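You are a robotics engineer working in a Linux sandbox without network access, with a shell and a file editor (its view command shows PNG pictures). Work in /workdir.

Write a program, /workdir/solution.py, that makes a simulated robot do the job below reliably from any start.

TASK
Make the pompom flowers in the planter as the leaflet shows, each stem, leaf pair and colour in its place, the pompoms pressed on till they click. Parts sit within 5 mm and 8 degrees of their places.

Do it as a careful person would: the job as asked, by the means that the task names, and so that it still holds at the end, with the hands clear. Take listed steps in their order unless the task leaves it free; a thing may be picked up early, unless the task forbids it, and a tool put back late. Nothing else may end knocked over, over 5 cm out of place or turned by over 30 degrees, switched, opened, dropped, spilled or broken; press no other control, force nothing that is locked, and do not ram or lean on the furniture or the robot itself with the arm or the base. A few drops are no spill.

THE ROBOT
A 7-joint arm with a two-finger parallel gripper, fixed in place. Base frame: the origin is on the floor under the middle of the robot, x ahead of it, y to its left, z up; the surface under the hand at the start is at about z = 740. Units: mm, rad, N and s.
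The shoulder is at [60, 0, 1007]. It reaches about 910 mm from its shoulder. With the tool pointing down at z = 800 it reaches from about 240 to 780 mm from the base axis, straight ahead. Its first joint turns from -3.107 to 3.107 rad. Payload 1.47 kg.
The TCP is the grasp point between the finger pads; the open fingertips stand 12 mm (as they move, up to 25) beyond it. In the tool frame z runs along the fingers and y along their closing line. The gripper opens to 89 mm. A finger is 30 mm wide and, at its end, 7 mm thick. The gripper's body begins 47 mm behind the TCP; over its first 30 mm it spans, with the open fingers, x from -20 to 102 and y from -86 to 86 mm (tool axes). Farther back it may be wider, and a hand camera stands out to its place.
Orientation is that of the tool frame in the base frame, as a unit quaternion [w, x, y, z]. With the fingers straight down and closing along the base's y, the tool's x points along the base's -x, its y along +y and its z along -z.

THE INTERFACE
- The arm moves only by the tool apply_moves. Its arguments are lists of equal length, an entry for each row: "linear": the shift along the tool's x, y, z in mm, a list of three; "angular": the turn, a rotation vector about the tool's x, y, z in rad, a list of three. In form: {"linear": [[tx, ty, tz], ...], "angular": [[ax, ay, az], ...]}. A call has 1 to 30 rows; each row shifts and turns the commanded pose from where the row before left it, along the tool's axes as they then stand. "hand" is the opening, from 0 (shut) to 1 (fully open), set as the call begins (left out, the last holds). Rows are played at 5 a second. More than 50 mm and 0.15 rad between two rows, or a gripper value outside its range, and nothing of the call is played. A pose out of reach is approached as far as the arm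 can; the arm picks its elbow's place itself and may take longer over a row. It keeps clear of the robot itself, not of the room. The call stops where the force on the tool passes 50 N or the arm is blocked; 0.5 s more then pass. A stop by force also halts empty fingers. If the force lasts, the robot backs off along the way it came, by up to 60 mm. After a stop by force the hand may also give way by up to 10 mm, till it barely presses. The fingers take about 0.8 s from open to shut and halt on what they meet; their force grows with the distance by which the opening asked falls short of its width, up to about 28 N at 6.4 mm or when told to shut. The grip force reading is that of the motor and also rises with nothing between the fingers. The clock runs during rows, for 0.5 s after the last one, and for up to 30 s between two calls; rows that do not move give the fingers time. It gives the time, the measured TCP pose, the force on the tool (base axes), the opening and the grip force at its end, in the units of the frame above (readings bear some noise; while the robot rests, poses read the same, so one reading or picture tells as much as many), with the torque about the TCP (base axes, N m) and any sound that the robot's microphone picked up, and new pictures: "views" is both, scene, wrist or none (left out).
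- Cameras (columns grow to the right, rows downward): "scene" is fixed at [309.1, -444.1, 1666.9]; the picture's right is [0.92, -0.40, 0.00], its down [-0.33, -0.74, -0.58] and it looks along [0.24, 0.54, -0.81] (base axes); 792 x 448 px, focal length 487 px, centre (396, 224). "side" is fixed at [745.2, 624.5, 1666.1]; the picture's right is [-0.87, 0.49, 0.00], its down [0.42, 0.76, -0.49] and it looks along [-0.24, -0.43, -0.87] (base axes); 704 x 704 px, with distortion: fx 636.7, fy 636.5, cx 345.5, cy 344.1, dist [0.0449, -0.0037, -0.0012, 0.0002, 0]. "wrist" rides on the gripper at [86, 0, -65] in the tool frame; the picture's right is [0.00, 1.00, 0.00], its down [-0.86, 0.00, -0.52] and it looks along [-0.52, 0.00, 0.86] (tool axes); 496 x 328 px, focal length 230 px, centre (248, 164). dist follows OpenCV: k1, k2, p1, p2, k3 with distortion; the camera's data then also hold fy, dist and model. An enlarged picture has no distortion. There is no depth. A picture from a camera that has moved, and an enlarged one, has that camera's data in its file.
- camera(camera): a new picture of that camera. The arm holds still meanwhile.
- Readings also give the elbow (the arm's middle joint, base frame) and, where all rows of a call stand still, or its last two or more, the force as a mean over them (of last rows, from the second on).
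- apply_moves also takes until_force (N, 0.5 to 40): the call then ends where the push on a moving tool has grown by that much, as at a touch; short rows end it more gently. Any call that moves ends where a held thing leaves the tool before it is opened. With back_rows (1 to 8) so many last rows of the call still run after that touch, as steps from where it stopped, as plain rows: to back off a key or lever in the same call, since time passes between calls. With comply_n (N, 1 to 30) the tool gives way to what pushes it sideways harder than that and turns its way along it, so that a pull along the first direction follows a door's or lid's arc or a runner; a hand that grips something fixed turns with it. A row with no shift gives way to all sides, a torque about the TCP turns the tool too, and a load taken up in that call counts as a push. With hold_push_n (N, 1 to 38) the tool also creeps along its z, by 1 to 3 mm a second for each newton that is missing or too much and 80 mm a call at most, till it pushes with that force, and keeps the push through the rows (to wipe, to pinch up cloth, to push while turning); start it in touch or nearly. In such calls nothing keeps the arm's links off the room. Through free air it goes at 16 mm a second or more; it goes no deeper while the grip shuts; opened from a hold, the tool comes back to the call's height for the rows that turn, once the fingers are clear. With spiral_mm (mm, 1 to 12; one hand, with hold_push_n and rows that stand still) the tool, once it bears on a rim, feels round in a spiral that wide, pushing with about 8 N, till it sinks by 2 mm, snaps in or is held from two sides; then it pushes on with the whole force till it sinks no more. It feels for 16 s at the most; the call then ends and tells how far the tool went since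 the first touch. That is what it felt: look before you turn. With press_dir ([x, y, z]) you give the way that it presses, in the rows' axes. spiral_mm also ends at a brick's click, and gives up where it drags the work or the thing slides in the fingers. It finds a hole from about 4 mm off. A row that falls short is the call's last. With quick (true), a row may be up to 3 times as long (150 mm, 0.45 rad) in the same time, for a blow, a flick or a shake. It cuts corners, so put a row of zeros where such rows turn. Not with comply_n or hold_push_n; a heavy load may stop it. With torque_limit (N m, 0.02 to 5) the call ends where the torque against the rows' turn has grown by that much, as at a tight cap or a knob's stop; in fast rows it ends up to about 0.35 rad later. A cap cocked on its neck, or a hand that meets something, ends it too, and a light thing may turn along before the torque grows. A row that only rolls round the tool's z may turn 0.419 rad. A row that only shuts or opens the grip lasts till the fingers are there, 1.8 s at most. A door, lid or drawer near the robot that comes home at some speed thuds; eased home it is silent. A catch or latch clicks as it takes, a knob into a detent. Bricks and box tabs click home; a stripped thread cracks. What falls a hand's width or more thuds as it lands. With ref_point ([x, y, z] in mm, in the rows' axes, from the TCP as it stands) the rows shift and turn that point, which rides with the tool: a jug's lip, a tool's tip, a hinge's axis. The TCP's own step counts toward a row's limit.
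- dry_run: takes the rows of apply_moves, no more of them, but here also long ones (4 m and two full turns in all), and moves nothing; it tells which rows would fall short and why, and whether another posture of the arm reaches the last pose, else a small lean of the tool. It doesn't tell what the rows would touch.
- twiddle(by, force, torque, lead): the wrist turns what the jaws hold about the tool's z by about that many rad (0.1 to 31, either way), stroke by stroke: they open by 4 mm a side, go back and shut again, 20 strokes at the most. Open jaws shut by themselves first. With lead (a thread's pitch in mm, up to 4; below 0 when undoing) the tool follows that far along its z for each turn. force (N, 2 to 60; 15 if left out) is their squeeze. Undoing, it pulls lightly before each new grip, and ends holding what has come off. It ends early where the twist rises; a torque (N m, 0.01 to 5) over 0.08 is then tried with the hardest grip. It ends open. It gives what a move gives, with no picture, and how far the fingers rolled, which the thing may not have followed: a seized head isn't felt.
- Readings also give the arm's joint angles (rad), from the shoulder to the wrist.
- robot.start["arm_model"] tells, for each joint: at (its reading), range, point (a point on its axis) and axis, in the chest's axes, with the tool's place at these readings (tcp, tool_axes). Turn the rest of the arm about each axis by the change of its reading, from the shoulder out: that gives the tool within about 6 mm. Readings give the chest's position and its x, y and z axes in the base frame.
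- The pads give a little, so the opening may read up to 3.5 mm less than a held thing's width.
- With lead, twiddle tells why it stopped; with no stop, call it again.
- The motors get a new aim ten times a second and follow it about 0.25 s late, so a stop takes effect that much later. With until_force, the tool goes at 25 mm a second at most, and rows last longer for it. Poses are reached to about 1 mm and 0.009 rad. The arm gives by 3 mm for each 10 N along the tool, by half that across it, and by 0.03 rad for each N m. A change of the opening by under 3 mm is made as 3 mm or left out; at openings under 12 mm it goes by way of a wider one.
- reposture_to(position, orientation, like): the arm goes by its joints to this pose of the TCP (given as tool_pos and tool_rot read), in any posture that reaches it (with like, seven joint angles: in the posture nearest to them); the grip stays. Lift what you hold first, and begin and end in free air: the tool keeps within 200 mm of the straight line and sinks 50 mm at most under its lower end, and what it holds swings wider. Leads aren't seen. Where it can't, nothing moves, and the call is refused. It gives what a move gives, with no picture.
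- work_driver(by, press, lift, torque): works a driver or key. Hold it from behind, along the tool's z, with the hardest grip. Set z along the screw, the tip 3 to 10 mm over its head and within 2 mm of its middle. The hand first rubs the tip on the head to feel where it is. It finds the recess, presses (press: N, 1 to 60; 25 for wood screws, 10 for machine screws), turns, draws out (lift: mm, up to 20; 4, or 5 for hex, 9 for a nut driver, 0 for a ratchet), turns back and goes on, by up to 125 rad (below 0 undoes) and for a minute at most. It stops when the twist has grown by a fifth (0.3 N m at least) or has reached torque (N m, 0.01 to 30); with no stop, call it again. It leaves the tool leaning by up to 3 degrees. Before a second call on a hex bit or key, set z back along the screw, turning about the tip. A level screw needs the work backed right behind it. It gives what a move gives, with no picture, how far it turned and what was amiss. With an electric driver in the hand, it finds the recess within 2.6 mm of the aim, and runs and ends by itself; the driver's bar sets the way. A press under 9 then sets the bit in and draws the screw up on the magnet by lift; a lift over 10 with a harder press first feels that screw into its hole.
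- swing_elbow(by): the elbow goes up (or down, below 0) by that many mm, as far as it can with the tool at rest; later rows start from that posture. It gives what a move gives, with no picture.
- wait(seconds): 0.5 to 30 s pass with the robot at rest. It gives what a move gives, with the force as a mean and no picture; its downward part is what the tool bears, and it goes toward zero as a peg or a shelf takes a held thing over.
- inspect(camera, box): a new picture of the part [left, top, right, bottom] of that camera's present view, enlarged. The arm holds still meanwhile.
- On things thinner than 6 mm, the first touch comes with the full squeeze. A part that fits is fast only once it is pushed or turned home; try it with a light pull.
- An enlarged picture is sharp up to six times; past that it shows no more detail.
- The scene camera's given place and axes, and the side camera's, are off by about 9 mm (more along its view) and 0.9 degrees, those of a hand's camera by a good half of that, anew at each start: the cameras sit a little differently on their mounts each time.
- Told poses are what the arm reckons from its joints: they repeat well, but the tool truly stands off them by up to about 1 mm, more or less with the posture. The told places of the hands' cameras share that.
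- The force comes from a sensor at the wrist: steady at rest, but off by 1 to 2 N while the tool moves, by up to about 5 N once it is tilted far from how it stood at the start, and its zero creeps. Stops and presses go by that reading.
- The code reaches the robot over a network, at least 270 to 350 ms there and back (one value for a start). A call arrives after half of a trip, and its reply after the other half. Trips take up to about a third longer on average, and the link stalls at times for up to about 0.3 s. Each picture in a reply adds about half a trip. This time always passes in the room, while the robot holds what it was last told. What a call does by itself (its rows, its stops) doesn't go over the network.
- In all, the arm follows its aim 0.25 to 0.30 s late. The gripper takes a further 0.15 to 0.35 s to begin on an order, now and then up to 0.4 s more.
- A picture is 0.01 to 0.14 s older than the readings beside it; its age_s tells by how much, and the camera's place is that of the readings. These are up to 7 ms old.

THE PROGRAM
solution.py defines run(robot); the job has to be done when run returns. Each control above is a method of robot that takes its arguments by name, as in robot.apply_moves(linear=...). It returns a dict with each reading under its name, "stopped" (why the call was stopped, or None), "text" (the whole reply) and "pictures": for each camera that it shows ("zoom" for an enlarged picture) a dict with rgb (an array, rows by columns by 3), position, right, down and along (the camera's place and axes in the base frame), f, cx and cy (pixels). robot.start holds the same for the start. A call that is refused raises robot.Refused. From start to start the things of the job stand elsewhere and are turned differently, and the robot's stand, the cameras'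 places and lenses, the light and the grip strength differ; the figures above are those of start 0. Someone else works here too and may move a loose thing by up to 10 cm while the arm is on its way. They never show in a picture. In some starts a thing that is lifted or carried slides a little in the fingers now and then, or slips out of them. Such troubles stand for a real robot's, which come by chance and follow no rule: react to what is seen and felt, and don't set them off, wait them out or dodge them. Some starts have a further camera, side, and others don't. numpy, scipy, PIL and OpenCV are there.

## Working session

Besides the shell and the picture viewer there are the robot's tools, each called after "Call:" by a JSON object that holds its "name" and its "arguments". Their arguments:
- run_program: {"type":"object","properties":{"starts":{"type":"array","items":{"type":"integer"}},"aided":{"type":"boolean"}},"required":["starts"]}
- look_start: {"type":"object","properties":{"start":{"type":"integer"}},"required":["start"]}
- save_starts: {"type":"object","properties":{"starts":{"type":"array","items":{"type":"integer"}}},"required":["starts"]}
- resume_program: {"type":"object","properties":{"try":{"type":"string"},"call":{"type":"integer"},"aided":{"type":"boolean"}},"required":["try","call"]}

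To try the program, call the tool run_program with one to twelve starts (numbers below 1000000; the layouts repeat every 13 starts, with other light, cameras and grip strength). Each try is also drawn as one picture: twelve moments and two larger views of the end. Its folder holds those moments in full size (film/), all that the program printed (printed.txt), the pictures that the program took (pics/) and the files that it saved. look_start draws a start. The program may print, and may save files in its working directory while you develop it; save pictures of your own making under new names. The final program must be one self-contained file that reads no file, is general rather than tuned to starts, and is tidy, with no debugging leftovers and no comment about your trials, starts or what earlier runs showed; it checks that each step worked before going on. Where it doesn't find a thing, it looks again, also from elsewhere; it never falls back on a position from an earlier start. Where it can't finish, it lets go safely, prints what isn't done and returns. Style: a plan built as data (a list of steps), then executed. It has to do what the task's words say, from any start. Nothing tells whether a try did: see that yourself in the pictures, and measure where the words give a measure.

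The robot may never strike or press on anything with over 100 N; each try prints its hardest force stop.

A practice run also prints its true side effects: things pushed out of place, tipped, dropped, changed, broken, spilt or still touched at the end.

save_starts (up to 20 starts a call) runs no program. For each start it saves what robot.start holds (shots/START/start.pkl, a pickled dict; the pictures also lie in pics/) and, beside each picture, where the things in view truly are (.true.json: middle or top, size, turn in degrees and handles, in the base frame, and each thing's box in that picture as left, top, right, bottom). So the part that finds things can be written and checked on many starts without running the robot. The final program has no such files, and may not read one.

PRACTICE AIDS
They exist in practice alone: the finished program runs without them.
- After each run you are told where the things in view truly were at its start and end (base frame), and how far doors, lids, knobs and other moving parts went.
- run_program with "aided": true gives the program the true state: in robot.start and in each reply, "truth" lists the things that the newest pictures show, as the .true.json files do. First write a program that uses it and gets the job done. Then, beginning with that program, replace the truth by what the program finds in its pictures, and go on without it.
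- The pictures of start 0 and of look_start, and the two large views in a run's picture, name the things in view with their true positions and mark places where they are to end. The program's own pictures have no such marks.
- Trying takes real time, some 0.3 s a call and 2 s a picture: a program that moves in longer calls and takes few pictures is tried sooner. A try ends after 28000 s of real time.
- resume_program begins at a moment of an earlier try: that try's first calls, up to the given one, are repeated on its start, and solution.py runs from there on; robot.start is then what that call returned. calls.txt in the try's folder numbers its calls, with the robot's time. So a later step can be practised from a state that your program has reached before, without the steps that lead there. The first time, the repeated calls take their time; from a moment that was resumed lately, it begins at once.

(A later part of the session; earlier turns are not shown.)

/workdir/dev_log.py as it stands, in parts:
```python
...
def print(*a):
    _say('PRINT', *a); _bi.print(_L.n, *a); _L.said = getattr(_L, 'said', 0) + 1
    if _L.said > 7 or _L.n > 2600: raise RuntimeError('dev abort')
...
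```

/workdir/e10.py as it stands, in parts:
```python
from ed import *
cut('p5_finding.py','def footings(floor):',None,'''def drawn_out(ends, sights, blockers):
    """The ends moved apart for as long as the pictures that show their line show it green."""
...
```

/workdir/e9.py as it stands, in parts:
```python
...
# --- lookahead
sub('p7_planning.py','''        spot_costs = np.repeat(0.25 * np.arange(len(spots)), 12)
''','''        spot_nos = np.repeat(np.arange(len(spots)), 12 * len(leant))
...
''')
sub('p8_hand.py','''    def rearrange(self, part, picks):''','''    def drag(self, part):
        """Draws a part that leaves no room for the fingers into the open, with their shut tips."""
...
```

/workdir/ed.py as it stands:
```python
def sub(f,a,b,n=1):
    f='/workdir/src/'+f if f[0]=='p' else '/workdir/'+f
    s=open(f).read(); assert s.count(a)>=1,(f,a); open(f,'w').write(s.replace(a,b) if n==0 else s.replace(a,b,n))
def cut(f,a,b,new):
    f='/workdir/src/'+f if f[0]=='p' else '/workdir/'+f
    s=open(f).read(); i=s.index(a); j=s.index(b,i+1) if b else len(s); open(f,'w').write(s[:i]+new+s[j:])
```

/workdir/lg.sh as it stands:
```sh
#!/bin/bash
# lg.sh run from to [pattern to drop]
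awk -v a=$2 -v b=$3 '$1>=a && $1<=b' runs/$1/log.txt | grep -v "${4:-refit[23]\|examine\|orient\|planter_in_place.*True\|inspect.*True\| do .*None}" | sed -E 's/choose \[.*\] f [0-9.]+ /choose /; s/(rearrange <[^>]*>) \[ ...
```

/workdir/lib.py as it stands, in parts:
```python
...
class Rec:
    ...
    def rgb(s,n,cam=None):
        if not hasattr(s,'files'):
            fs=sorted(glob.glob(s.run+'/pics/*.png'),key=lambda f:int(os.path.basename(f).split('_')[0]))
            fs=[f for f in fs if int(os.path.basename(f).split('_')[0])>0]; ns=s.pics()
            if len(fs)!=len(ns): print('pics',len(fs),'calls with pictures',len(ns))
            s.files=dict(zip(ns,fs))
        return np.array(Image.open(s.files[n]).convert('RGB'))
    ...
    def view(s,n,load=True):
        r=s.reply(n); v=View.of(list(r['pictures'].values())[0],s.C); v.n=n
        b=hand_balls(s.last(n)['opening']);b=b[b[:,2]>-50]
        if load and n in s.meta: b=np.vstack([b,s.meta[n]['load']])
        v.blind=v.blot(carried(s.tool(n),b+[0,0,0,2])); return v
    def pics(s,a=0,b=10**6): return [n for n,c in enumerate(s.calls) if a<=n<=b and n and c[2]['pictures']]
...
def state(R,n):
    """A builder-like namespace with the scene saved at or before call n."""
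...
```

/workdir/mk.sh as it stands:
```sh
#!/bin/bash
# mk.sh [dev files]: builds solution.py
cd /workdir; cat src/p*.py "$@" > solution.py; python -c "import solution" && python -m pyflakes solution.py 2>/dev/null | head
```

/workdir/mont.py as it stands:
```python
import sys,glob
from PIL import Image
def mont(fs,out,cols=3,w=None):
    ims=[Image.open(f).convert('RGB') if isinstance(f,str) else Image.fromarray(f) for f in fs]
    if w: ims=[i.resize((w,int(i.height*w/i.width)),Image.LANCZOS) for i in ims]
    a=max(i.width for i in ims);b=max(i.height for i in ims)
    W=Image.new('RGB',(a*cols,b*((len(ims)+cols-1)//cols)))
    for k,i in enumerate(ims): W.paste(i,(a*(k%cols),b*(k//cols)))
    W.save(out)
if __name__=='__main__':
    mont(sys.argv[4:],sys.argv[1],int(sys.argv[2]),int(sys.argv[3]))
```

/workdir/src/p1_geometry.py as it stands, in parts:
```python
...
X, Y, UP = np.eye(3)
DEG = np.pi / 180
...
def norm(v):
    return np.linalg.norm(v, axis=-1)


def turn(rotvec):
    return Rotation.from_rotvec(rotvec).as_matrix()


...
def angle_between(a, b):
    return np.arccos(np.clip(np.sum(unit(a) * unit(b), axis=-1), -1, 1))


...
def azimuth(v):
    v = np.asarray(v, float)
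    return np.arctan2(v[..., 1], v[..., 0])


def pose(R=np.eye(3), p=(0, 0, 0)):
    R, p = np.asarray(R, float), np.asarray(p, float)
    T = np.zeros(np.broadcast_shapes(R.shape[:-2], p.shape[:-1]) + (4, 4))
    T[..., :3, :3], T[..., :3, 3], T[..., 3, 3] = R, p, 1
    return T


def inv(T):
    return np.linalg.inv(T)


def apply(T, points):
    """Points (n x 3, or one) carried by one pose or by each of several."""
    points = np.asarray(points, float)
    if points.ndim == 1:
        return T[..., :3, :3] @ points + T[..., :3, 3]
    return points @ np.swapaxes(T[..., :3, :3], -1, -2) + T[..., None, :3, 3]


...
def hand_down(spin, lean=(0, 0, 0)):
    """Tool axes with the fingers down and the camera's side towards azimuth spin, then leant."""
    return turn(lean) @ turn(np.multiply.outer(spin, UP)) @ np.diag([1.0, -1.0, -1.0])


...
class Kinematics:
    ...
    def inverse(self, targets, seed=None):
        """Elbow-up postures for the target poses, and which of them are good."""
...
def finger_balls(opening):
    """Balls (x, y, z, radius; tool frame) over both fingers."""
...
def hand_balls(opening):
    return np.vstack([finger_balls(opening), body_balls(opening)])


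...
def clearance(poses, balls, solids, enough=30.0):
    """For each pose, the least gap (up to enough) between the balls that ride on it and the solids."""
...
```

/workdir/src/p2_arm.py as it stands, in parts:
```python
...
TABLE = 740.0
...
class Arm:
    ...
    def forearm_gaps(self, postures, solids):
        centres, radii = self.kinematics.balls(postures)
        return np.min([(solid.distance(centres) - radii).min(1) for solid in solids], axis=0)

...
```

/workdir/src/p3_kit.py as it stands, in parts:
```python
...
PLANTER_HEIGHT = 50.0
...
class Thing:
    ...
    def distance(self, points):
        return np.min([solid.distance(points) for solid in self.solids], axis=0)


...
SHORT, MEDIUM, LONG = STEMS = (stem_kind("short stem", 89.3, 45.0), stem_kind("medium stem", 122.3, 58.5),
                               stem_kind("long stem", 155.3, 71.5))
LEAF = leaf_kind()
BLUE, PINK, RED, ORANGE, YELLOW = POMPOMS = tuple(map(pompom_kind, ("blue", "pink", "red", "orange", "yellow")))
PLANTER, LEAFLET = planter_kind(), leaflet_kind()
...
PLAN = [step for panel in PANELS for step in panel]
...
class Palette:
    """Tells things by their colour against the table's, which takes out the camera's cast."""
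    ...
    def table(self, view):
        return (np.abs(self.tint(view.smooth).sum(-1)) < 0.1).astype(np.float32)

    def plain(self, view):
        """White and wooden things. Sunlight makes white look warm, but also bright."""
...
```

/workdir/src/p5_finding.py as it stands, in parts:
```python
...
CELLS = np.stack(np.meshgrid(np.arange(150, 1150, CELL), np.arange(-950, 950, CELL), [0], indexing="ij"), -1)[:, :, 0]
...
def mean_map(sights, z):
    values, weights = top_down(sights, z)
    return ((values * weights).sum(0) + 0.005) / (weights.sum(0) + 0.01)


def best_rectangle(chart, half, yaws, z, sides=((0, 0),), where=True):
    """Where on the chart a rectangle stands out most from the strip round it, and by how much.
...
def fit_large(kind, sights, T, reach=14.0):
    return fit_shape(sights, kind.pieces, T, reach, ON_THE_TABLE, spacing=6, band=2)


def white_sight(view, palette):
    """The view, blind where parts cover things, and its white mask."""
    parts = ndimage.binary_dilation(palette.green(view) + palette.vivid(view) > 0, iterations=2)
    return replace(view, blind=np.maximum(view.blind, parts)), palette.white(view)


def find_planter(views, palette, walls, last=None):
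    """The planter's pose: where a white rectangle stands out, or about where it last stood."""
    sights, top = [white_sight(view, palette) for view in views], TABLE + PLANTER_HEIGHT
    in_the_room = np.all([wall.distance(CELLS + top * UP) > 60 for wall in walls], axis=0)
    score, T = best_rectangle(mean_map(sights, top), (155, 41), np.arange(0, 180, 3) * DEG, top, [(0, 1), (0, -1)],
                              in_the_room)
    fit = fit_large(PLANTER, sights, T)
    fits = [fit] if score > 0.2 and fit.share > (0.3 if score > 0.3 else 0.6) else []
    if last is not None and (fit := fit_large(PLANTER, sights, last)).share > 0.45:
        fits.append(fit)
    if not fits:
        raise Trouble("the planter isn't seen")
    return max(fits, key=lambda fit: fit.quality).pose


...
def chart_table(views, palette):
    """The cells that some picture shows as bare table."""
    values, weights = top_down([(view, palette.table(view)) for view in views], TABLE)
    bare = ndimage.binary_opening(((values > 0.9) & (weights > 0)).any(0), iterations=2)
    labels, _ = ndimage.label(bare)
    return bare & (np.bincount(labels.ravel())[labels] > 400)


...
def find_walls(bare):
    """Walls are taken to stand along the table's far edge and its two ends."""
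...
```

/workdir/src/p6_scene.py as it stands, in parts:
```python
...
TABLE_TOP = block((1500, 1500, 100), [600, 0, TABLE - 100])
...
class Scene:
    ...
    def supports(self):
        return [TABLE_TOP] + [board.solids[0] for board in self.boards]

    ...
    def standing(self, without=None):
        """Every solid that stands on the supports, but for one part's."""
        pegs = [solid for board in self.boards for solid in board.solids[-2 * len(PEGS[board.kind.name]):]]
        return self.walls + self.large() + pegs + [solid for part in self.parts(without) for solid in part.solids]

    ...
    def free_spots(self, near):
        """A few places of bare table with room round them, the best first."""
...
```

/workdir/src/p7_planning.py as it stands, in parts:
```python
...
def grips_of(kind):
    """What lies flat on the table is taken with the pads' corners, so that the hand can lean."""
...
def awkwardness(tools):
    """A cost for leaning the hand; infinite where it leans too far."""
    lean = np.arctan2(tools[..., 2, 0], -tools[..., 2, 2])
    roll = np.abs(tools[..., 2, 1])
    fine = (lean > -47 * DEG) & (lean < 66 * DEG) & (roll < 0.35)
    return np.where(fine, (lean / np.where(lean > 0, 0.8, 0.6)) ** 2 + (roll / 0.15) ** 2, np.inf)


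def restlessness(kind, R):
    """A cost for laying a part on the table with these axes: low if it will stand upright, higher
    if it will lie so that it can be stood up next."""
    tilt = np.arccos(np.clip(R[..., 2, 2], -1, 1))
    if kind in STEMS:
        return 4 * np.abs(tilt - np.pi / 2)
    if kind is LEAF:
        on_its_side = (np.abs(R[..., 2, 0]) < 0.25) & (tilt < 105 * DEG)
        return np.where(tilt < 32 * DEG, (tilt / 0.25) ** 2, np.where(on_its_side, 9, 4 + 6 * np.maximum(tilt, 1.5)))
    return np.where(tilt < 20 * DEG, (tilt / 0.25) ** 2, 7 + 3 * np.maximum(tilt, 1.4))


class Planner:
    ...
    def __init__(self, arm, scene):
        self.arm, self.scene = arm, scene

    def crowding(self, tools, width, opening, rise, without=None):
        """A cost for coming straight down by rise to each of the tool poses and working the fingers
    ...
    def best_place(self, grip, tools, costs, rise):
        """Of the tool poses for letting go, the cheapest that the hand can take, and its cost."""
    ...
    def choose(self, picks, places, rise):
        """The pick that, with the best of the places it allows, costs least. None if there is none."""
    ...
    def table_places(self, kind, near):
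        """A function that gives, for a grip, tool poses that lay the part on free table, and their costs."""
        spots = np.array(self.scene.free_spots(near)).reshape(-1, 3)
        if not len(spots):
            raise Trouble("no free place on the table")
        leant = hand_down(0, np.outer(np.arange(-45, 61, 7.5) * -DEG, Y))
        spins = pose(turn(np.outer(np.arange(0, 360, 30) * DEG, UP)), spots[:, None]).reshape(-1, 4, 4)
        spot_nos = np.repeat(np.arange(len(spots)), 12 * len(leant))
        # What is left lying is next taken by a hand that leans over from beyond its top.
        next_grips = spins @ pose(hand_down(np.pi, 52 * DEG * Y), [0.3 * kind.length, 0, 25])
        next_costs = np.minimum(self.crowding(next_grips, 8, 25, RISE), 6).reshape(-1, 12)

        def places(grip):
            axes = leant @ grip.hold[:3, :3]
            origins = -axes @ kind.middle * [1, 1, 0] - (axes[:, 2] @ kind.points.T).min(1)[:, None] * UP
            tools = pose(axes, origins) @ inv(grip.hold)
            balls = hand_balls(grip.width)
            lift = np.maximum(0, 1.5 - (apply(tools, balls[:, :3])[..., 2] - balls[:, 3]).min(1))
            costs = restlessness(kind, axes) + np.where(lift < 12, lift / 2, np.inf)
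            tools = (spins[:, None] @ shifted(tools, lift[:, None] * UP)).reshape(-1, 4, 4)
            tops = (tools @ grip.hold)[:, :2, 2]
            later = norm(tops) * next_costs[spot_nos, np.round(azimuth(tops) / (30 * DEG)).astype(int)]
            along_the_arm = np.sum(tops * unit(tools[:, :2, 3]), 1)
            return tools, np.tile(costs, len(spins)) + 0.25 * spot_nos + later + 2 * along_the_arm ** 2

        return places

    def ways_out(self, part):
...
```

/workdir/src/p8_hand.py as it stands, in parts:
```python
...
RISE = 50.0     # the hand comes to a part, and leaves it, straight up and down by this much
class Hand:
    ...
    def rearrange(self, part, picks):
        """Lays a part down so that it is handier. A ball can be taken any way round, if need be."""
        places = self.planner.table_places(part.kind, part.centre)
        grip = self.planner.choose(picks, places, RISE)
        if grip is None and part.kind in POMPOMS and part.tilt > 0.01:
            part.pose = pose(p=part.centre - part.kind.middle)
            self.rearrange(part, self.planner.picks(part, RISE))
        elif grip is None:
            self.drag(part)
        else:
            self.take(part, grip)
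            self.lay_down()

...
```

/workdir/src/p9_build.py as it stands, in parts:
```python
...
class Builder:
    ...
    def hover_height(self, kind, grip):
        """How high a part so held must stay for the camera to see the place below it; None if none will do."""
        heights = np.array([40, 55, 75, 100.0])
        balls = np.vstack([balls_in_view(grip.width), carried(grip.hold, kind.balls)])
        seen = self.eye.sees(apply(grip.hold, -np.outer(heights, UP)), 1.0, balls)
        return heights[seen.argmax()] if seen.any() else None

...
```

```bash
cd /workdir; ./lg.sh 026_start130 190 300 | head -70; ls runs | tail -25
```

```text
 191 408 ! [590.9 117.4 774.1] F [0.4, -0.4, 0.7] op 0.0 touch
 193 416 rearrange <short stem [639.3 109.9 744.9] tilt 90.2 err[20.3 9.9 -0.1] tilt 90> -> None (from 186)
 199 429 locate short stem -> <short stem [618.5 101.4 745. ] tilt 89.9 err[-0.5 1.4 -0. ] tilt 90> (from 193)
 199 429 choose -> None (from 199)
 199 429 choose -> <grip w10 o27 cost 1.5 at [-5. 0. 21.8] axis [100. 0. -0.]> (from 199)
 205 449 refit1 share 1.00 len 220 q 0.98 moved [ 0.3 -0.5 -0. ] turned [-0. -0. -0.] <short stem [618.9 100.9 745. ] tilt 89.8 err[-0.1 0.9 -0. ] tilt 90>
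 211 460 take <short stem [618.5 101.4 745. ] tilt 89.9 err[ -0.5 1.4 -49. ] tilt 90> <grip w10 o27 cost 1.5 at [-5. 0. 21.8] axis [100. 0. -0.]> -> None (from 199)
 214 477 ! [300.8 410. 767.1] F [-0.4, -0.4, 0.2] op 9.5 touch
 217 483 lay_down -> None (from 211)
 217 483 rearrange <short stem [618.5 101.4 745. ] tilt 89.9 err[ 282.5 -287.6 -0. ] tilt 90> -> None (from 199)
 223 496 locate short stem -> <short stem [335.5 390.1 744.9] tilt 90.1 err[-0.5 1.1 -0.1] tilt 90> (from 217)
 223 496 choose -> None (from 223)
 223 496 choose -> <grip w10 o27 cost 1.1 at [-5. 0. 21.8] axis [100. 0. -0.]> (from 223)
 228 510 refit1 share 1.00 len 220 q 0.99 moved [ 0.3 0.1 -0. ] turned [-0. -0. -0.] <short stem [335.8 390.2 744.8] tilt 90.1 err[-0.2 1.2 -0.2] tilt 90>
 234 520 take <short stem [335.5 390.1 744.9] tilt 90.1 err[ -1.5 0.1 -50.1] tilt 90> <grip w10 o27 cost 1.1 at [-5. 0. 21.8] axis [100. 0. -0.]> -> None (from 223)
 236 527 ! [300.7 410. 765.8] F [-0.2, -0.6, 0.6] op 9.5 touch
 239 532 lay_down -> None (from 234)
 239 532 rearrange <short stem [335.5 390.1 744.9] tilt 90.1 err[ 0.5 0.1 -0.1] tilt 90> -> None (from 223)
 245 544 locate short stem -> <short stem [334.2 391.1 744.9] tilt 90.0 err[-0.8 1.1 -0.1] tilt 90> (from 239)
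 245 544 choose -> None (from 245)
 245 544 choose -> <grip w10 o27 cost 1.1 at [-5. 0. 21.8] axis [100. 0. -0.]> (from 245)
 250 558 refit1 share 1.00 len 224 q 0.98 moved [ 0.8 0.3 -0. ] turned [-0. -0. -0.] <short stem [335. 391.4 744.9] tilt 90.0 err[-0. 1.4 -0.1] tilt 90>
 256 568 take <short stem [334.2 391.1 744.9] tilt 90.0 err[ -0.8 0.1 -50.1] tilt 90> <grip w10 o27 cost 1.1 at [-5. 0. 21.8] axis [100. 0. -0.]> -> None (from 245)
 258 575 ! [301.5 409.7 766.8] F [-0.6, -0.5, 0.9] op 10.0 touch
 261 580 lay_down -> None (from 256)
 261 580 rearrange <short stem [334.2 391.1 744.9] tilt 90.0 err[-1.8 2.1 -0.1] tilt 90> -> None (from 245)
 267 593 locate short stem -> <short stem [335.9 390.4 744.9] tilt 90.1 err[-0.1 1.4 -0.1] tilt 90> (from 261)
 267 593 choose -> None (from 267)
 267 593 choose -> <grip w10 o27 cost 1.1 at [-5. 0. 21.8] axis [100. 0. -0.]> (from 267)
 272 607 refit1 share 1.00 len 220 q 0.99 moved [ 0.5 -0.3 -0. ] turned [-0. -0. -0.] <short stem [336.3 390. 744.9] tilt 90.1 err[ 0.3 1. -0.1] tilt 90>
 278 618 take <short stem [335.9 390.4 744.9] tilt 90.1 err[ -0.1 0.4 -50.1] tilt 90> <grip w10 o27 cost 1.1 at [-5. 0. 21.8] axis [100. 0. -0.]> -> None (from 267)
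 280 625 ! [300.2 409.6 766. ] F [-0.3, -0.5, 0.3] op 9.5 touch
 283 630 lay_down -> None (from 278)
 283 630 rearrange <short stem [335.9 390.4 744.9] tilt 90.1 err[ 0.9 0.4 -0.1] tilt 90> -> None (from 267)
 289 643 locate short stem -> <short stem [334.4 390.4 744.9] tilt 90.0 err[-0.6 0.4 -0.1] tilt 90> (from 283)
 289 643 choose -> None (from 289)
 289 643 choose -> <grip w10 o27 cost 1.1 at [-5. 0. 21.8] axis [100. 0. -0.]> (from 289)
 294 658 refit1 share 1.00 len 220 q 0.99 moved [ 0.6 -0.2 -0. ] turned [-0. -0. -0.1] <short stem [335.1 390.2 744.9] tilt 90.0 err[ 0.1 0.2 -0.1] tilt 90>
 300 668 take <short stem [334.4 390.4 744.9] tilt 90.0 err[ -0.6 0.4 -50.1] tilt 90> <grip w10 o27 cost 1.1 at [-5. 0. 21.8] axis [100. 0. -0.]> -> None (from 289)
023_start113
023_start114
023_start115
023_start116
024_start117
024_start118
024_start119
024_start120
024_start121
024_start122
024_start123
024_start124
024_start125
024_start126
025_start120
026_start130
026_start131
026_start132
026_start133
026_start134
026_start135
026_start136
026_start137
026_start138
026_start139
```

```bash
cd /workdir; ./lg.sh 026_start138 0 3000 | grep -n "pompom" | tail -40 | cut -c1-220
```

```text
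596:2248 5041 refit1 share 1.00 len 92 q 0.82 moved [ 0. -0.1 0.6] turned [ 0. -0. -0.] <yellow pompom [483.1 171.3 948.4] tilt 0.1 err[ 0.1 -1.7 0.4] tilt 0>
598:2248 5041 aim yellow pompom@-2 V2248 -> [[483.1 170.5 888.3] [ 0. -0. 1.]] (from 2248)
601:2256 5055 refit1 share 1.00 len 142 q 0.93 moved [-0.1 -1. 1.3] turned [0. 0. 0.] <yellow pompom [482.9 170.3 895.9] tilt 0.0 err[-0.1 -2.7 -1.1] tilt 0>
602:2256 5055 == advance yellow pompom@-2 
604:2265 5071 refit1 share 1.00 len 142 q 0.94 moved [-0.2 -0.5 0.5] turned [ 0. -0. 0.] <yellow pompom [482.8 170.7 895.1] tilt 0.0 err[-0.2 -2.3 0.1] tilt 0>
605:2265 5071 press yellow pompom@-2 -> None (from 2256)
606:2265 5071 == advance orange pompom@2 
607:2281 5130 locate orange pompom -> <orange pompom [ 553.2 -464.2 761.1] tilt 0.0 err[-1.8 -1.2 0.1] tilt 59> (from 2265, cpu 1.0)
609:2286 5144 refit1 share 1.00 len 132 q 0.87 moved [-0.3 -0. -0. ] turned [ 0. 0. -0.] <orange pompom [ 552.9 -464.2 761.1] tilt 0.0 err[-2.1 -1.2 0.1] tilt 59>
610:2288 5149 refit1 share 1.00 len 142 q 0.89 moved [ 0.1 0.1 -0. ] turned [ 0. -0. -0.] <orange pompom [ 553. -464.1 761.1] tilt 0.0 err[-2. -1.1 0.1] tilt 59>
611:2294 5160 take <orange pompom [ 553.2 -464.2 761.1] tilt 0.0 err[ -0.8 -1.2 -48.9] tilt 59> <grip w40 o58 cost 0.7 at [ 0. 0. 26.8] axis [ -0. -0. -100.]> -> None (from 2281)
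612:2298 5168 refit1 share 0.94 len 85 q 0.81 moved [-0.3 0.1 0.1] turned [ 0. -0. -0.] <orange pompom [619.1 -35. 948. ] tilt 0.0 err[-0.9 -2. 0. ] tilt 60>
614:2298 5168 aim orange pompom@2 V2298 -> [[620.5 -35.4 888.3] [ 0. -0. 1.]] (from 2298)
618:2306 5180 refit1 share 0.97 len 82 q 0.80 moved [-0. -0.1 0.4] turned [ 0. -0. -0.] <orange pompom [620.4 -36.1 948. ] tilt 0.1 err[-0.6 -2.1 -0. ] tilt 59>
620:2306 5180 aim orange pompom@2 V2306 -> [[620.6 -35.5 888.3] [ 0. -0. 1.]] (from 2306)
624:2314 5192 refit1 share 0.94 len 82 q 0.80 moved [ 0. -0.1 0.9] turned [ 0. -0. -0.] <orange pompom [620.2 -35.2 948.6] tilt 0.1 err[-0.8 -2.2 -0.4] tilt 59>
626:2314 5192 aim orange pompom@2 V2314 -> [[620.5 -35.5 888.3] [ 0. -0. 1.]] (from 2314)
630:2322 5205 refit1 share 0.94 len 85 q 0.79 moved [-0.2 0. 0.6] turned [ 0. -0. -0.] <orange pompom [620.3 -34.6 947.8] tilt 0.3 err[-0.7 -1.6 -0.2] tilt 59>
632:2322 5205 aim orange pompom@2 V2322 -> [[620.4 -35.3 888.3] [0. 0. 1.]] (from 2322)
636:2330 5219 refit1 share 0.94 len 82 q 0.78 moved [ 0.1 -0.2 1. ] turned [ 0. -0. -0.] <orange pompom [620.2 -35.3 950. ] tilt 0.1 err[-0.8 -2.3 -0. ] tilt 59>
638:2330 5219 aim orange pompom@2 V2330 -> [[620.1 -35.8 888.3] [-0. -0. 1.]] (from 2330)
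642:2338 5232 refit1 share 0.94 len 85 q 0.79 moved [-0.1 -0. 0.6] turned [ 0. -0. -0.] <orange pompom [619.6 -35.2 947.4] tilt 0.1 err[-1.4 -2.2 -0.6] tilt 59>
644:2338 5232 aim orange pompom@2 V2338 -> [[620.5 -35.4 888.3] [0. 0. 1.]] (from 2338)
648:2346 5244 refit1 share 0.97 len 85 q 0.81 moved [-0.1 -0. 0.7] turned [ 0. -0. -0.] <orange pompom [620.4 -35.5 947.6] tilt 0.3 err[-0.6 -2.5 -0.4] tilt 59>
650:2346 5244 aim orange pompom@2 V2346 -> [[620.5 -35.4 888.3] [0. 0. 1.]] (from 2346)
654:2354 5256 refit1 share 1.00 len 82 q 0.85 moved [-0.4 0.2 0.1] turned [ 0. -0. 0.] <orange pompom [619.3 -35.7 948. ] tilt 0.1 err[-1.7 -2.7 0. ] tilt 59>
656:2354 5256 aim orange pompom@2 V2354 -> [[620.4 -35.3 888.3] [0. 0. 1.]] (from 2354)
660:2360 5267 PRINT orange pompom at hole 5: the orange pompom doesn't go on
665:2417 5379 inspect orange pompom@2 [V2413 V2415 V2417] -> False (from 2417)
667:2417 5379 == advance orange pompom@2 
668:2433 5434 locate orange pompom -> <orange pompom [314.7 376.5 760.3] tilt 41.4 err[ 0.7 -1.5 -0.7] tilt 33> (from 2417)
671:2438 5447 refit1 share 1.00 len 142 q 0.91 moved [-0.1 -0.4 -0. ] turned [-0. -0. -0.] <orange pompom [314.6 376.1 760.3] tilt 41.4 err[ 0.6 -1.9 -0.7] tilt 33>
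672:2440 5451 refit1 share 1.00 len 145 q 0.90 moved [-0.2 -0.2 -0. ] turned [0. 0. 0.] <orange pompom [314.4 375.9 760.3] tilt 41.4 err[ 0.4 -2.1 -0.7] tilt 33>
673:2446 5462 take <orange pompom [314.7 376.5 760.3] tilt 41.4 err[ 0.7 -0.5 -50.7] tilt 33> <grip w40 o58 cost 0.7 at [ 5.2 -0. 30.2] axis [-26. 0. -97.]> -> None (from 2433)
676:2452 5481 rearrange <orange pompom [314.7 376.5 760.3] tilt 41.4 err[-12.3 -44.5 0.3] tilt 0> -> None (from 2433)
677:2470 5551 locate orange pompom -> <orange pompom [328.2 419.7 759.8] tilt 0.0 err[ 1.2 -1.3 -0.2] tilt 0> (from 2452, cpu 1.3)
679:2475 5565 refit1 share 1.00 len 145 q 0.92 moved [-0.2 -0.5 0. ] turned [-0. -0. 0.] <orange pompom [328. 419.2 759.8] tilt 0.0 err[ 1. -1.8 -0.2] tilt 0>
680:2477 5570 refit1 share 1.00 len 142 q 0.88 moved [-0.2 -0.6 0. ] turned [ 0. 0. -0.] <orange pompom [327.7 418.6 759.8] tilt 0.0 err[ 0.7 -2.4 -0.2] tilt 0>
681:2483 5582 take <orange pompom [328.2 419.7 759.8] tilt 0.0 err[ 0.2 -1.3 -50.2] tilt 0> <grip w40 o58 cost 0.7 at [-0. 0. 26.8] axis [ 0. 0. -100.]> -> None (from 2470)
683:2484 5584 PRINT orange pompom at hole 5: stopped on the way: stopped in row 7: the held thing left the tool; the commanded pose is now the measured one
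```

```bash
cd /workdir; ./lg.sh 026_start138 2484 3000 "refit\|examine\|orient\|inspect\|choose" | cut -c1-200 | head -40; cat t53.py
```

```text
2484 5584 ! [327.8 418.7 992.4] F [0.4, 0.7, -1.2] op 0.0 stopped in row 7: the held thing left the tool; the commanded pose is now the measured one heard: thud
2484 5584 PRINT orange pompom at hole 5: stopped on the way: stopped in row 7: the held thing left the tool; the commanded pose is now the measured one
2484 5584 Traceback (most recent call last):
exec(open('lib.py').read())
R=Rec(sys.argv[1]); n=int(sys.argv[2]); b=state(R,n)
step=next(s for s in PLAN if s not in b.scene.planted); print(step,(b.scene.planter@step.place)[:3,3])
part=[p for p in b.scene.loose if p.kind is step.kind and p.tilt>1][0]; print(part.centre,part.pose[:3,2])
picks=[g for g in b.planner.picks(part,RISE) if g.firm]
for g in picks:
    tools,costs=b.places(step)(g); aw=awkwardness(tools)
    cr=b.planner.crowding(tools,g.width,g.width+14,step.stroke+40)
    q,good=b.arm.kinematics.inverse(tools)
    print(g.hold[:3,3],g.hold[:3,2],'cost %.1f'%g.cost,'hover',b.hover_height(step.kind,g),'awk %.1f'%aw.min(),'reach',good.sum(),'crowd ok',np.isfinite(cr).sum())
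```

```bash
cd /workdir; cat > t60.py <<'E'
exec(open('lib.py').read())
R=Rec('026_start130');b=state(R,245);sc=b.scene
part=[p for p in sc.loose if p.kind is SHORT][0]
print(part.centre,part.pose[:3,2], sc.planter[:3,3], azimuth(sc.planter[:3,0])/DEG)
print([ (str(s)) for s in sc.planted])
step=PLAN[0]
picks=b.planner.picks(part,RISE)
print(len(picks),sum(g.firm for g in picks))
for g in picks:
    if g.firm:
        tools,c=b.places(step)(g)
        print(g.hold[:3,3],g.hold[:3,2],round(g.cost,2),b.hover_height(SHORT,g),(c+awkwardness(tools)).min(),b.planner.best_place(g,tools,c,64)[0])
print(sc.free_spots(part.centre))
for t in sc.loose: print(t.kind.name,t.centre)
print([ (t.kind.name,t.centre) for t in sc.boards+sc.leaflet],[ (w.pose[:3,3],w.pose[:3,0]) for w in sc.walls])
E
python t60.py 2>&1 | tail -40 | cut -c1-250
```

```text
[334.19 390.1  744.55] [ 0.86 -0.5  -0.  ] [525.06  87.36 790.  ] -57.654614333976426
[]
44 2
[-44.55   0.    54.42] [ 0.87  0.   -0.5 ] 3.6 None 1.7134488758869613 2.0332231209697014
[44.55  0.   54.42] [-0.87  0.   -0.5 ] 3.52 40.0 inf inf
[array([ 335., -410.,  740.]), array([340., 270., 740.]), array([ 315., -340.,  740.]), array([445., -75., 740.]), array([395., 455., 740.])]
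yellow pompom [ 626.86 -300.32  764.  ]
pink pompom [ 491.55 -205.08  764.  ]
blue pompom [ 569.43 -255.85  764.  ]
red pompom [ 663.78 -203.27  764.  ]
orange pompom [ 707.6  -301.42  764.  ]
long stem [728.01 308.98 823.65]
leaf pair [690.47 346.3  756.44]
leaf pair [531.06 477.17 756.44]
long stem [505.23 323.36 823.65]
medium stem [616.87 315.99 807.15]
medium stem [561.06 319.68 807.15]
leaf pair [663.36 452.48 756.44]
leaf pair [741.37 451.12 756.44]
short stem [334.19 390.1  744.55]
[('pompom board', array([ 574.61, -262.06,  742.99])), ('stem board', array([620.59, 376.49, 743.  ])), ('leaflet', array([938.83,  50.  , 835.06]))] [(array([1190. ,   67.5,  740. ]), array([1., 0., 0.])), (array([590., 915., 740.]), array([0., 1., 
```

```bash
cd /workdir; cat > t60.py <<'E'
exec(open('lib.py').read())
R=Rec('026_start130');b=state(R,245);sc=b.scene;pl=b.planner
part=[p for p in sc.loose if p.kind is SHORT][0]
grips=[g for g in grips_of(SHORT) if g.firm]
for g in grips:
    T=part.pose@inv(g.hold)
    a=awkwardness(T)
    if np.isfinite(a) and g.hold[0,3]>0:
        q,good=b.arm.kinematics.inverse(T)
        balls = np.vstack([finger_balls(8), hand_balls(17)])
        gr=clearance(T,balls,sc.supports(),2)
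        if gr>-3: print(g.hold[:3,3],g.hold[:3,2],'awk %.1f'%a,good,q[0],'ground',gr,'stand',clearance(T,balls,sc.standing(part),30),b.arm.forearm_gaps(q,sc.standing(part)+[TABLE_TOP]))
sc.loose.remove(part)
spots=np.array(sc.free_spots(part.centre));print(spots)
spins = pose(turn(np.outer(np.arange(0, 360, 30) * DEG, UP)), spots[:, None]).reshape(-1, 4, 4)
next_grips = spins @ pose(hand_down(np.pi, 52 * DEG * Y), [0.3 * SHORT.length, 0, 25])
print(np.minimum(pl.crowding(next_grips, 8, 25, RISE), 6).reshape(-1, 12))
E
python t60.py 2>&1 | tail -40 | cut -c1-250
```

```text
[44.55  0.   54.42] [-0.87  0.   -0.5 ] awk 0.4 [ True] [ 0.72  0.48  0.01  2.04  0.64  0.91 -2.36] ground [0.34] stand [19.15] [25.43]
[34.17  0.   67.95] [-0.71  0.   -0.71] awk 1.0 [ True] [ 0.6   0.61  0.01  1.9   0.77  1.16 -2.52] ground [0.18] stand [-20.76] [-19.33]
[22.65 -0.   75.32] [-0.5  -0.   -0.87] awk 1.7 [ True] [ 0.51  0.78  0.01  1.74  0.85  1.41 -2.61] ground [-3.] stand [-33.73] [-22.13]
[20.65  0.   78.32] [-0.5  -0.   -0.87] awk 1.7 [ True] [ 0.51  0.78  0.01  1.74  0.85  1.42 -2.6 ] ground [0.23] stand [-33.56] [-21.35]
[[ 335.  390.  740.]
 [ 335.  315.  740.]
 [ 285.  440.  740.]
 [ 335. -410.  740.]
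 [ 380.  445.  740.]]
[[6. 6. 6. 6. 6. 6. 6. 6. 6. 6. 6. 6.]
 [6. 6. 6. 6. 6. 6. 6. 6. 6. 6. 6. 6.]
 [6. 6. 6. 6. 6. 6. 6. 6. 6. 6. 6. 6.]
 [6. 6. 6. 6. 6. 6. 6. 6. 6. 6. 6. 6.]
 [6. 6. 6. 6. 6. 6. 6. 6. 6. 6. 6. 6.]]
```

```bash
cd /workdir; cat > e1.py <<'E'
from ed import *
sub('p7_planning.py',"7 + 3 * np.maximum(tilt, 1.4))","3 + 6 * np.maximum(tilt, 1.4))")
sub('p7_planning.py',"""        next_grips = spins @ pose(hand_down(np.pi, 52 * DEG * Y), [0.3 * kind.length, 0, 25])
        next_costs = np.minimum(self.crowding(next_grips, 8, 25, RISE), 6).reshape(-1, 12)
""","""        next_grips = [spins @ pose(hand_down(np.pi, lean * DEG * Y), [0.2 * kind.length + 18, 0, 34]) for lean in (45, 60)]
        next_costs = sum(np.minimum(self.crowding(tools, 8, 25, RISE), 3) for tools in next_grips).reshape(-1, 12)
        unhandy = [part for part in self.unhandy if part.kind is kind]
""")
cut('p7_planning.py',"            tops = (tools @ grip.hold)[:, :2, 2]","        return places\n","""            centres, tops = apply(tools @ grip.hold, kind.middle), (tools @ grip.hold)[:, :3, 2]
            later = next_costs[spot_nos, np.round(azimuth(tops) / (30 * DEG)).astype(int)]
            later = later * np.minimum(1, 1.5 * angle_between(tops, UP))
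            again = sum((norm(centres - part.centre) < 50) & (tops @ part.pose[:3, 2] > 0.9) for part in unhandy)
            return tools, np.tile(costs, len(spins)) + 0.25 * spot_nos + later + 3 * again

""")
sub('p7_planning.py',"""        self.arm, self.scene = arm, scene
""","""        self.arm, self.scene = arm, scene
        self.unhandy = []   # parts as they lay when they couldn't be mounted from there
""")
sub('p8_hand.py',"""        places = self.planner.table_places(part.kind, part.centre)
        grip = self.planner.choose(picks, places, RISE)
""","""        self.planner.unhandy.append(replace(part))
        places = self.planner.table_places(part.kind, part.centre)
        grip = self.planner.choose(picks, places, RISE)
""")
E
python e1.py; cat > t60.py <<'E'
exec(open('lib.py').read())
R=Rec('026_start130');b=state(R,245);sc=b.scene;pl=b.planner
part=[p for p in sc.loose if p.kind is SHORT][0]
sc.loose.remove(part)
spots=np.array(sc.free_spots(part.centre));print(spots)
spins = pose(turn(np.outer(np.arange(0, 360, 30) * DEG, UP)), spots[:, None]).reshape(-1, 4, 4)
for kind in (SHORT,LONG,LEAF,BLUE):
  next_grips = [spins @ pose(hand_down(np.pi, lean * DEG * Y), [0.2 * kind.length + 18, 0, 34]) for lean in (45, 60)]
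  print(sum(np.minimum(pl.crowding(tools, 8, 25, RISE), 3) for tools in next_grips).reshape(-1, 12))
E
python t60.py 2>&1 | tail -40 | cut -c1-250
```

```text
[[ 335.  390.  740.]
 [ 335.  315.  740.]
 [ 285.  440.  740.]
 [ 335. -410.  740.]
 [ 380.  445.  740.]]
[[6.   6.   6.   6.   0.68 0.65 0.68 6.   6.   3.34 0.66 6.  ]
 [6.   6.   6.   6.   0.71 0.7  3.34 6.   6.   3.35 5.03 3.34]
 [3.33 6.   6.   6.   3.34 0.64 0.65 3.33 6.   6.   0.66 6.  ]
 [0.68 0.64 0.65 3.33 6.   6.   0.67 6.   6.   6.   6.   6.  ]
 [3.32 6.   6.   6.   3.31 0.59 0.62 6.   6.   3.3  6.   6.  ]]
[[6.   6.   6.   6.   0.67 0.65 0.69 6.   6.   3.34 0.67 6.  ]
 [6.   6.   6.   6.   0.71 0.7  3.34 6.   6.   3.35 6.   4.57]
 [3.33 6.   6.   6.   3.34 0.64 0.66 3.34 6.   6.   0.67 6.  ]
 [0.67 0.64 0.66 3.33 6.   6.   0.67 6.   6.   6.   6.   6.  ]
 [3.31 6.   6.   6.   3.3  0.59 0.63 6.   6.   0.69 6.   6.  ]]
[[6.   6.   6.   6.   0.68 0.65 0.68 6.   6.   3.33 0.66 6.  ]
 [6.   6.   6.   6.   0.71 0.7  3.34 6.   6.   3.35 3.33 3.34]
 [0.67 6.   6.   6.   0.68 0.64 0.65 3.33 6.   6.   0.66 3.3 ]
 [0.68 0.64 0.65 3.33 6.   6.   0.66 3.3  6.   6.   6.   6.  ]
 [3.32 6.   6.   6.   0.61 0.59 0.62 6.   6.   3.3  6.   6.  ]]
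[[6.   6.   6.   6.   0.68 0.65 0.68 6.   6.   3.33 0.66 6.  ]
 [6.   6.   6.   6.   0.71 0.7  3.34 6.   6.   3.35 3.49 3.34]
 [0.67 6.   6.   6.   0.68 0.64 0.65 3.33 6.   6.   0.66 6.  ]
 [0.68 0.64 0.65 3.33 6.   6.   0.66 3.3  6.   6.   6.   6.  ]
 [3.32 6.   6.   6.   3.31 0.59 0.62 6.   6.   3.3  6.   6.  ]]
```

```bash
cd /workdir; ./mk.sh; ./lg.sh 026_start130 0 60 | head -20; cat > t61.py <<'E'
exec(open('lib.py').read())
R=Rec('026_start130');R.C=np.eye(4);P=R.pics()[:12];print(P,[R.calls[n][0] for n in P])
W=[n for n in P[1:] if R.calls[n][0]=='camera' and n<=17]
V=[R.view(n) for n in W];pal=Palette(V[:4])
ims=[]
for v in V[:6]:
    w,wd=pal.plain(v);im=v.rgb.copy();im2=v.rgb//2;im2[w>0]=255;im2[wd>0]=(200,120,0);im2[pal.table(v)>0]=(60,60,120)
    ims+=[im,im2]
mont(ims,'v/a.png',4,400)
bare=chart_table(V[:4],pal);walls=find_walls(bare)
sights, top = [white_sight(view, pal) for view in V], TABLE + PLANTER_HEIGHT
in_the_room = np.all([wall.distance(CELLS + top * UP) > 60 for wall in walls], axis=0)
score, T = best_rectangle(mean_map(sights, top), (155, 41), np.arange(0, 180, 3) * DEG, top, [(0, 1), (0, -1)],in_the_room)
print(score,T[:3,3],azimuth(T[:3,0])/DEG,fit_large(PLANTER, sights, T).share)
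E
python t61.py 2>&1 | tail | cut -c1-250
```

```text
 8 9 free -> None (from 2)
 16 29 survey RAISED Trouble("the planter isn't seen")
 16 29 PRINT short stem at hole 3: the planter isn't seen
 22 37 free -> None (from 16)
 49 94 calibrate [524. 100.8 790. ] -> [525.1 87.4 790. ] (from 32)
 53 105 check_row -> None (from 53)
 59 117 inspect short stem@0 [V55 V57 V59] -> False (from 59)
[1, 10, 12, 14, 16, 24, 26, 28, 30, 32, 34, 36] ['camera', 'camera', 'camera', 'camera', 'camera', 'camera', 'camera', 'camera', 'camera', 'camera', 'inspect', 'inspect']
0.61684656 [520.  95. 790.] 126.0 0.27492447129909364
```

View /workdir/v/a.png

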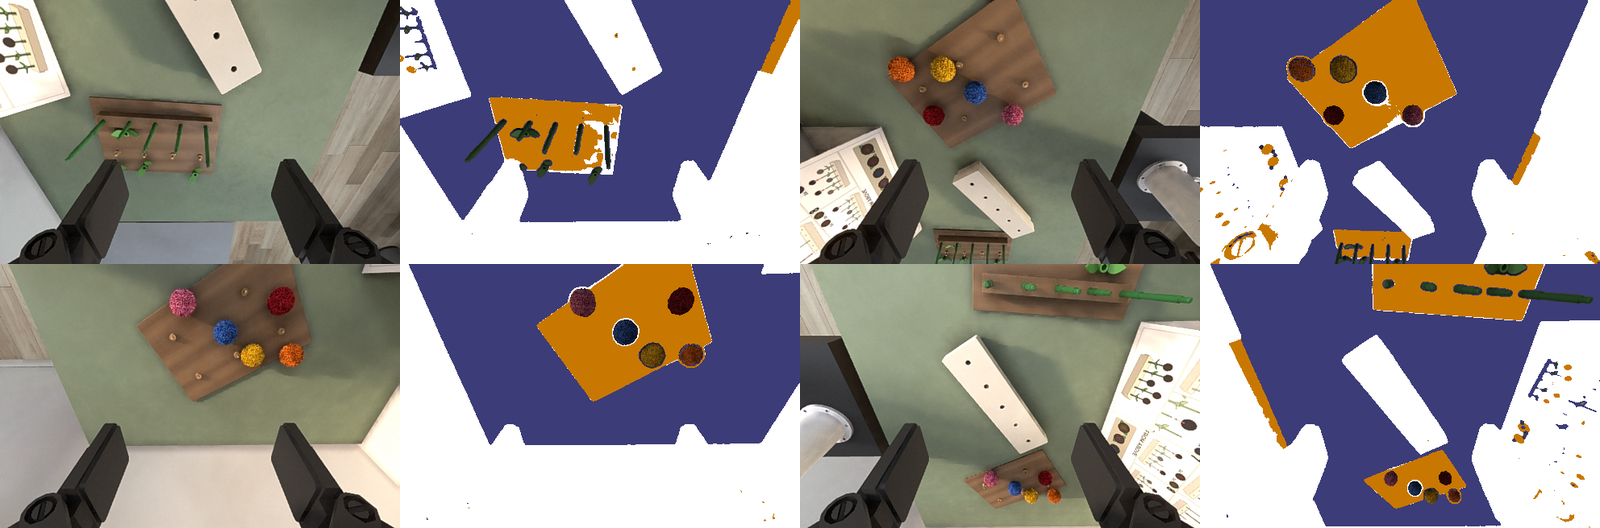

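```bash
cd /workdir; cat > e1.py <<'E'
from ed import *
sub('p5_finding.py',"score > 0.2 and fit.share > (0.3 if score > 0.3 else 0.6) else []","score > 0.2 and 2 * score + fit.share > 0.92 else []")
E
python e1.py; ./mk.sh dev_log.py dev_stress.py; sed -n '/^def stem_guesses/,$p' src/p5_finding.py; awk 'length>120{print FILENAME": "FNR": "length}' src/p*.py
```

```text
def stem_guesses(ends, scene):
    """Kinds and poses of the stems that might stretch between two ends, the lower one first."""
    axis, length = unit(ends[1] - ends[0]), norm(ends[1] - ends[0])
    if axis[2] > 0.9:
        foot = ends[1] - (ends[1, 2] - scene.footing(ends[0])) / axis[2] * axis
        return [(kind, pose(swing(UP, axis), foot)) for kind in STEMS if abs(norm(ends[1] - foot) - kind.length) < 17]
    found = []
    for kind, way in product(STEMS, (axis, -axis)):
        spare = length - kind.length    # may be another part that touches the stem
        for slide in [] if spare < -22 else [0] if spare < 14 else [spare / 2, -spare / 2]:
            found.append((kind, pose(swing(UP, way), ends.mean(0) + (slide - kind.length / 2) * way)))
    return found


def leaf_guesses(ends):
    axis, length = unit(ends[1] - ends[0]), norm(ends[1] - ends[0])
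    if axis[2] > 0.9 or not 28 < length < 110:
        return []
    across = unit(np.cross(UP, axis))
    slides = [0] if 52 < length < 76 else [length / 2 - 32, 32 - length / 2]
    rolls = np.array([axis, across, np.cross(axis, across)]).T @ turn(np.outer(np.arange(0, 360, 45) * DEG, X))
    return [(LEAF, pose(R, ends.mean(0) + slide * axis - R @ LEAF.middle)) for slide, R in product(slides, rolls)]


def settled(part, scene):
    """A part that is about at the floor's height rests on it. If about upright, a leaf pair stands
    exactly so; a stem may lean in its hole."""
    foot, axis = part.pose[:3, 3], part.pose[:3, 2]
    if part.kind is LEAF and part.tilt < 7 * DEG and abs(foot[2] - scene.floor(foot)) < 4:
        return Thing(LEAF, pose(swing(axis, UP) @ part.pose[:3, :3], [*part.centre[:2], scene.floor(foot)]))
    if part.kind in STEMS and part.tilt < 10 * DEG:
        return Thing(part.kind, shifted(part.pose, (scene.footing(foot + HOLE_DEPTH * axis) - foot[2]) * axis))
    gap = (part.points[:, 2] - scene.floor(part.points)).min()
    axes = axes_along(axis) if part.kind in STEMS else part.pose[:3, :3]
    return Thing(part.kind, pose(axes, foot - gap * UP * (-5 < gap < (5 if part.kind in STEMS else 2))))


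def likeliest(guesses, sights, palette, scene):
    """The part that accounts best for the pictures, fitted from the guesses; None if none fits."""
    views, blockers, fits = [view for view, _ in sights], scene.large(), []
    rough = [(kind, fit_shape(sights, kind.pieces, T, spacing=3, band=0.8, rounds=6, blockers=blockers))
             for kind, T in guesses]
    for kind, first in sorted(rough, key=lambda guess: -guess[1].evidence)[:3]:
        fit = fit_part(Thing(kind, first.pose), views, palette, 2.5, blockers=blockers)
        sunk = kind is LEAF and apply(fit.pose, kind.points)[:, 2].min() < TABLE - 5
        if first.share + fit.share > 1.1 and not sunk:
            part, ends = settled(Thing(kind, fit.pose), scene), apply(fit.pose, np.outer([0, kind.length], UP))
            beyond = norm(drawn_out(ends, sights, blockers) - ends).sum() if kind in STEMS else 0
            fits.append((first.evidence + fit.evidence - 10 * abs(part.pose[2, 3] - fit.pose[2, 3]) - 4 * beyond, part))
    return max(fits, key=lambda fit: fit[0])[1] if fits else None


def find_greens(views, palette, middle, radius, scene):
    """The loose stems and leaf pairs round middle."""
    sights = [(view, palette.green(view)) for view in views]
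    cloud, random, found = carve(sights, middle, radius, scene.large()), np.random.default_rng(0), []
    for part in scene.planted_parts():
        cloud = cloud[part.distance(cloud) > 7]
    while len(cloud) > 25:
        ends, held = longest_run(cloud, random)
        if held.sum() < 25:
            break
        guesses, longer = stem_guesses(ends, scene) + leaf_guesses(ends), drawn_out(ends, sights, scene.large())
        if norm(longer - ends).sum() > 10:
            guesses += stem_guesses(longer, scene)
        part = likeliest(guesses, sights, palette, scene)
        if part and (held & (near := part.distance(cloud) < 7)).sum() > 15:
            held = near | np.all([~view.without([part], 2.5).shows(cloud) for view in views], axis=0)
            found += [part] * all(other.distance(part.centre) > 3 for other in found)
        cloud = cloud[~held]
    return found
src/p2_arm.py: 86: 124
src/p2_arm.py: 302: 121
src/p6_scene.py: 200: 121
src/p6_scene.py: 250: 122
src/p7_planning.py: 161: 123
src/p9_build.py: 123: 123
src/p9_build.py: 212: 121
```

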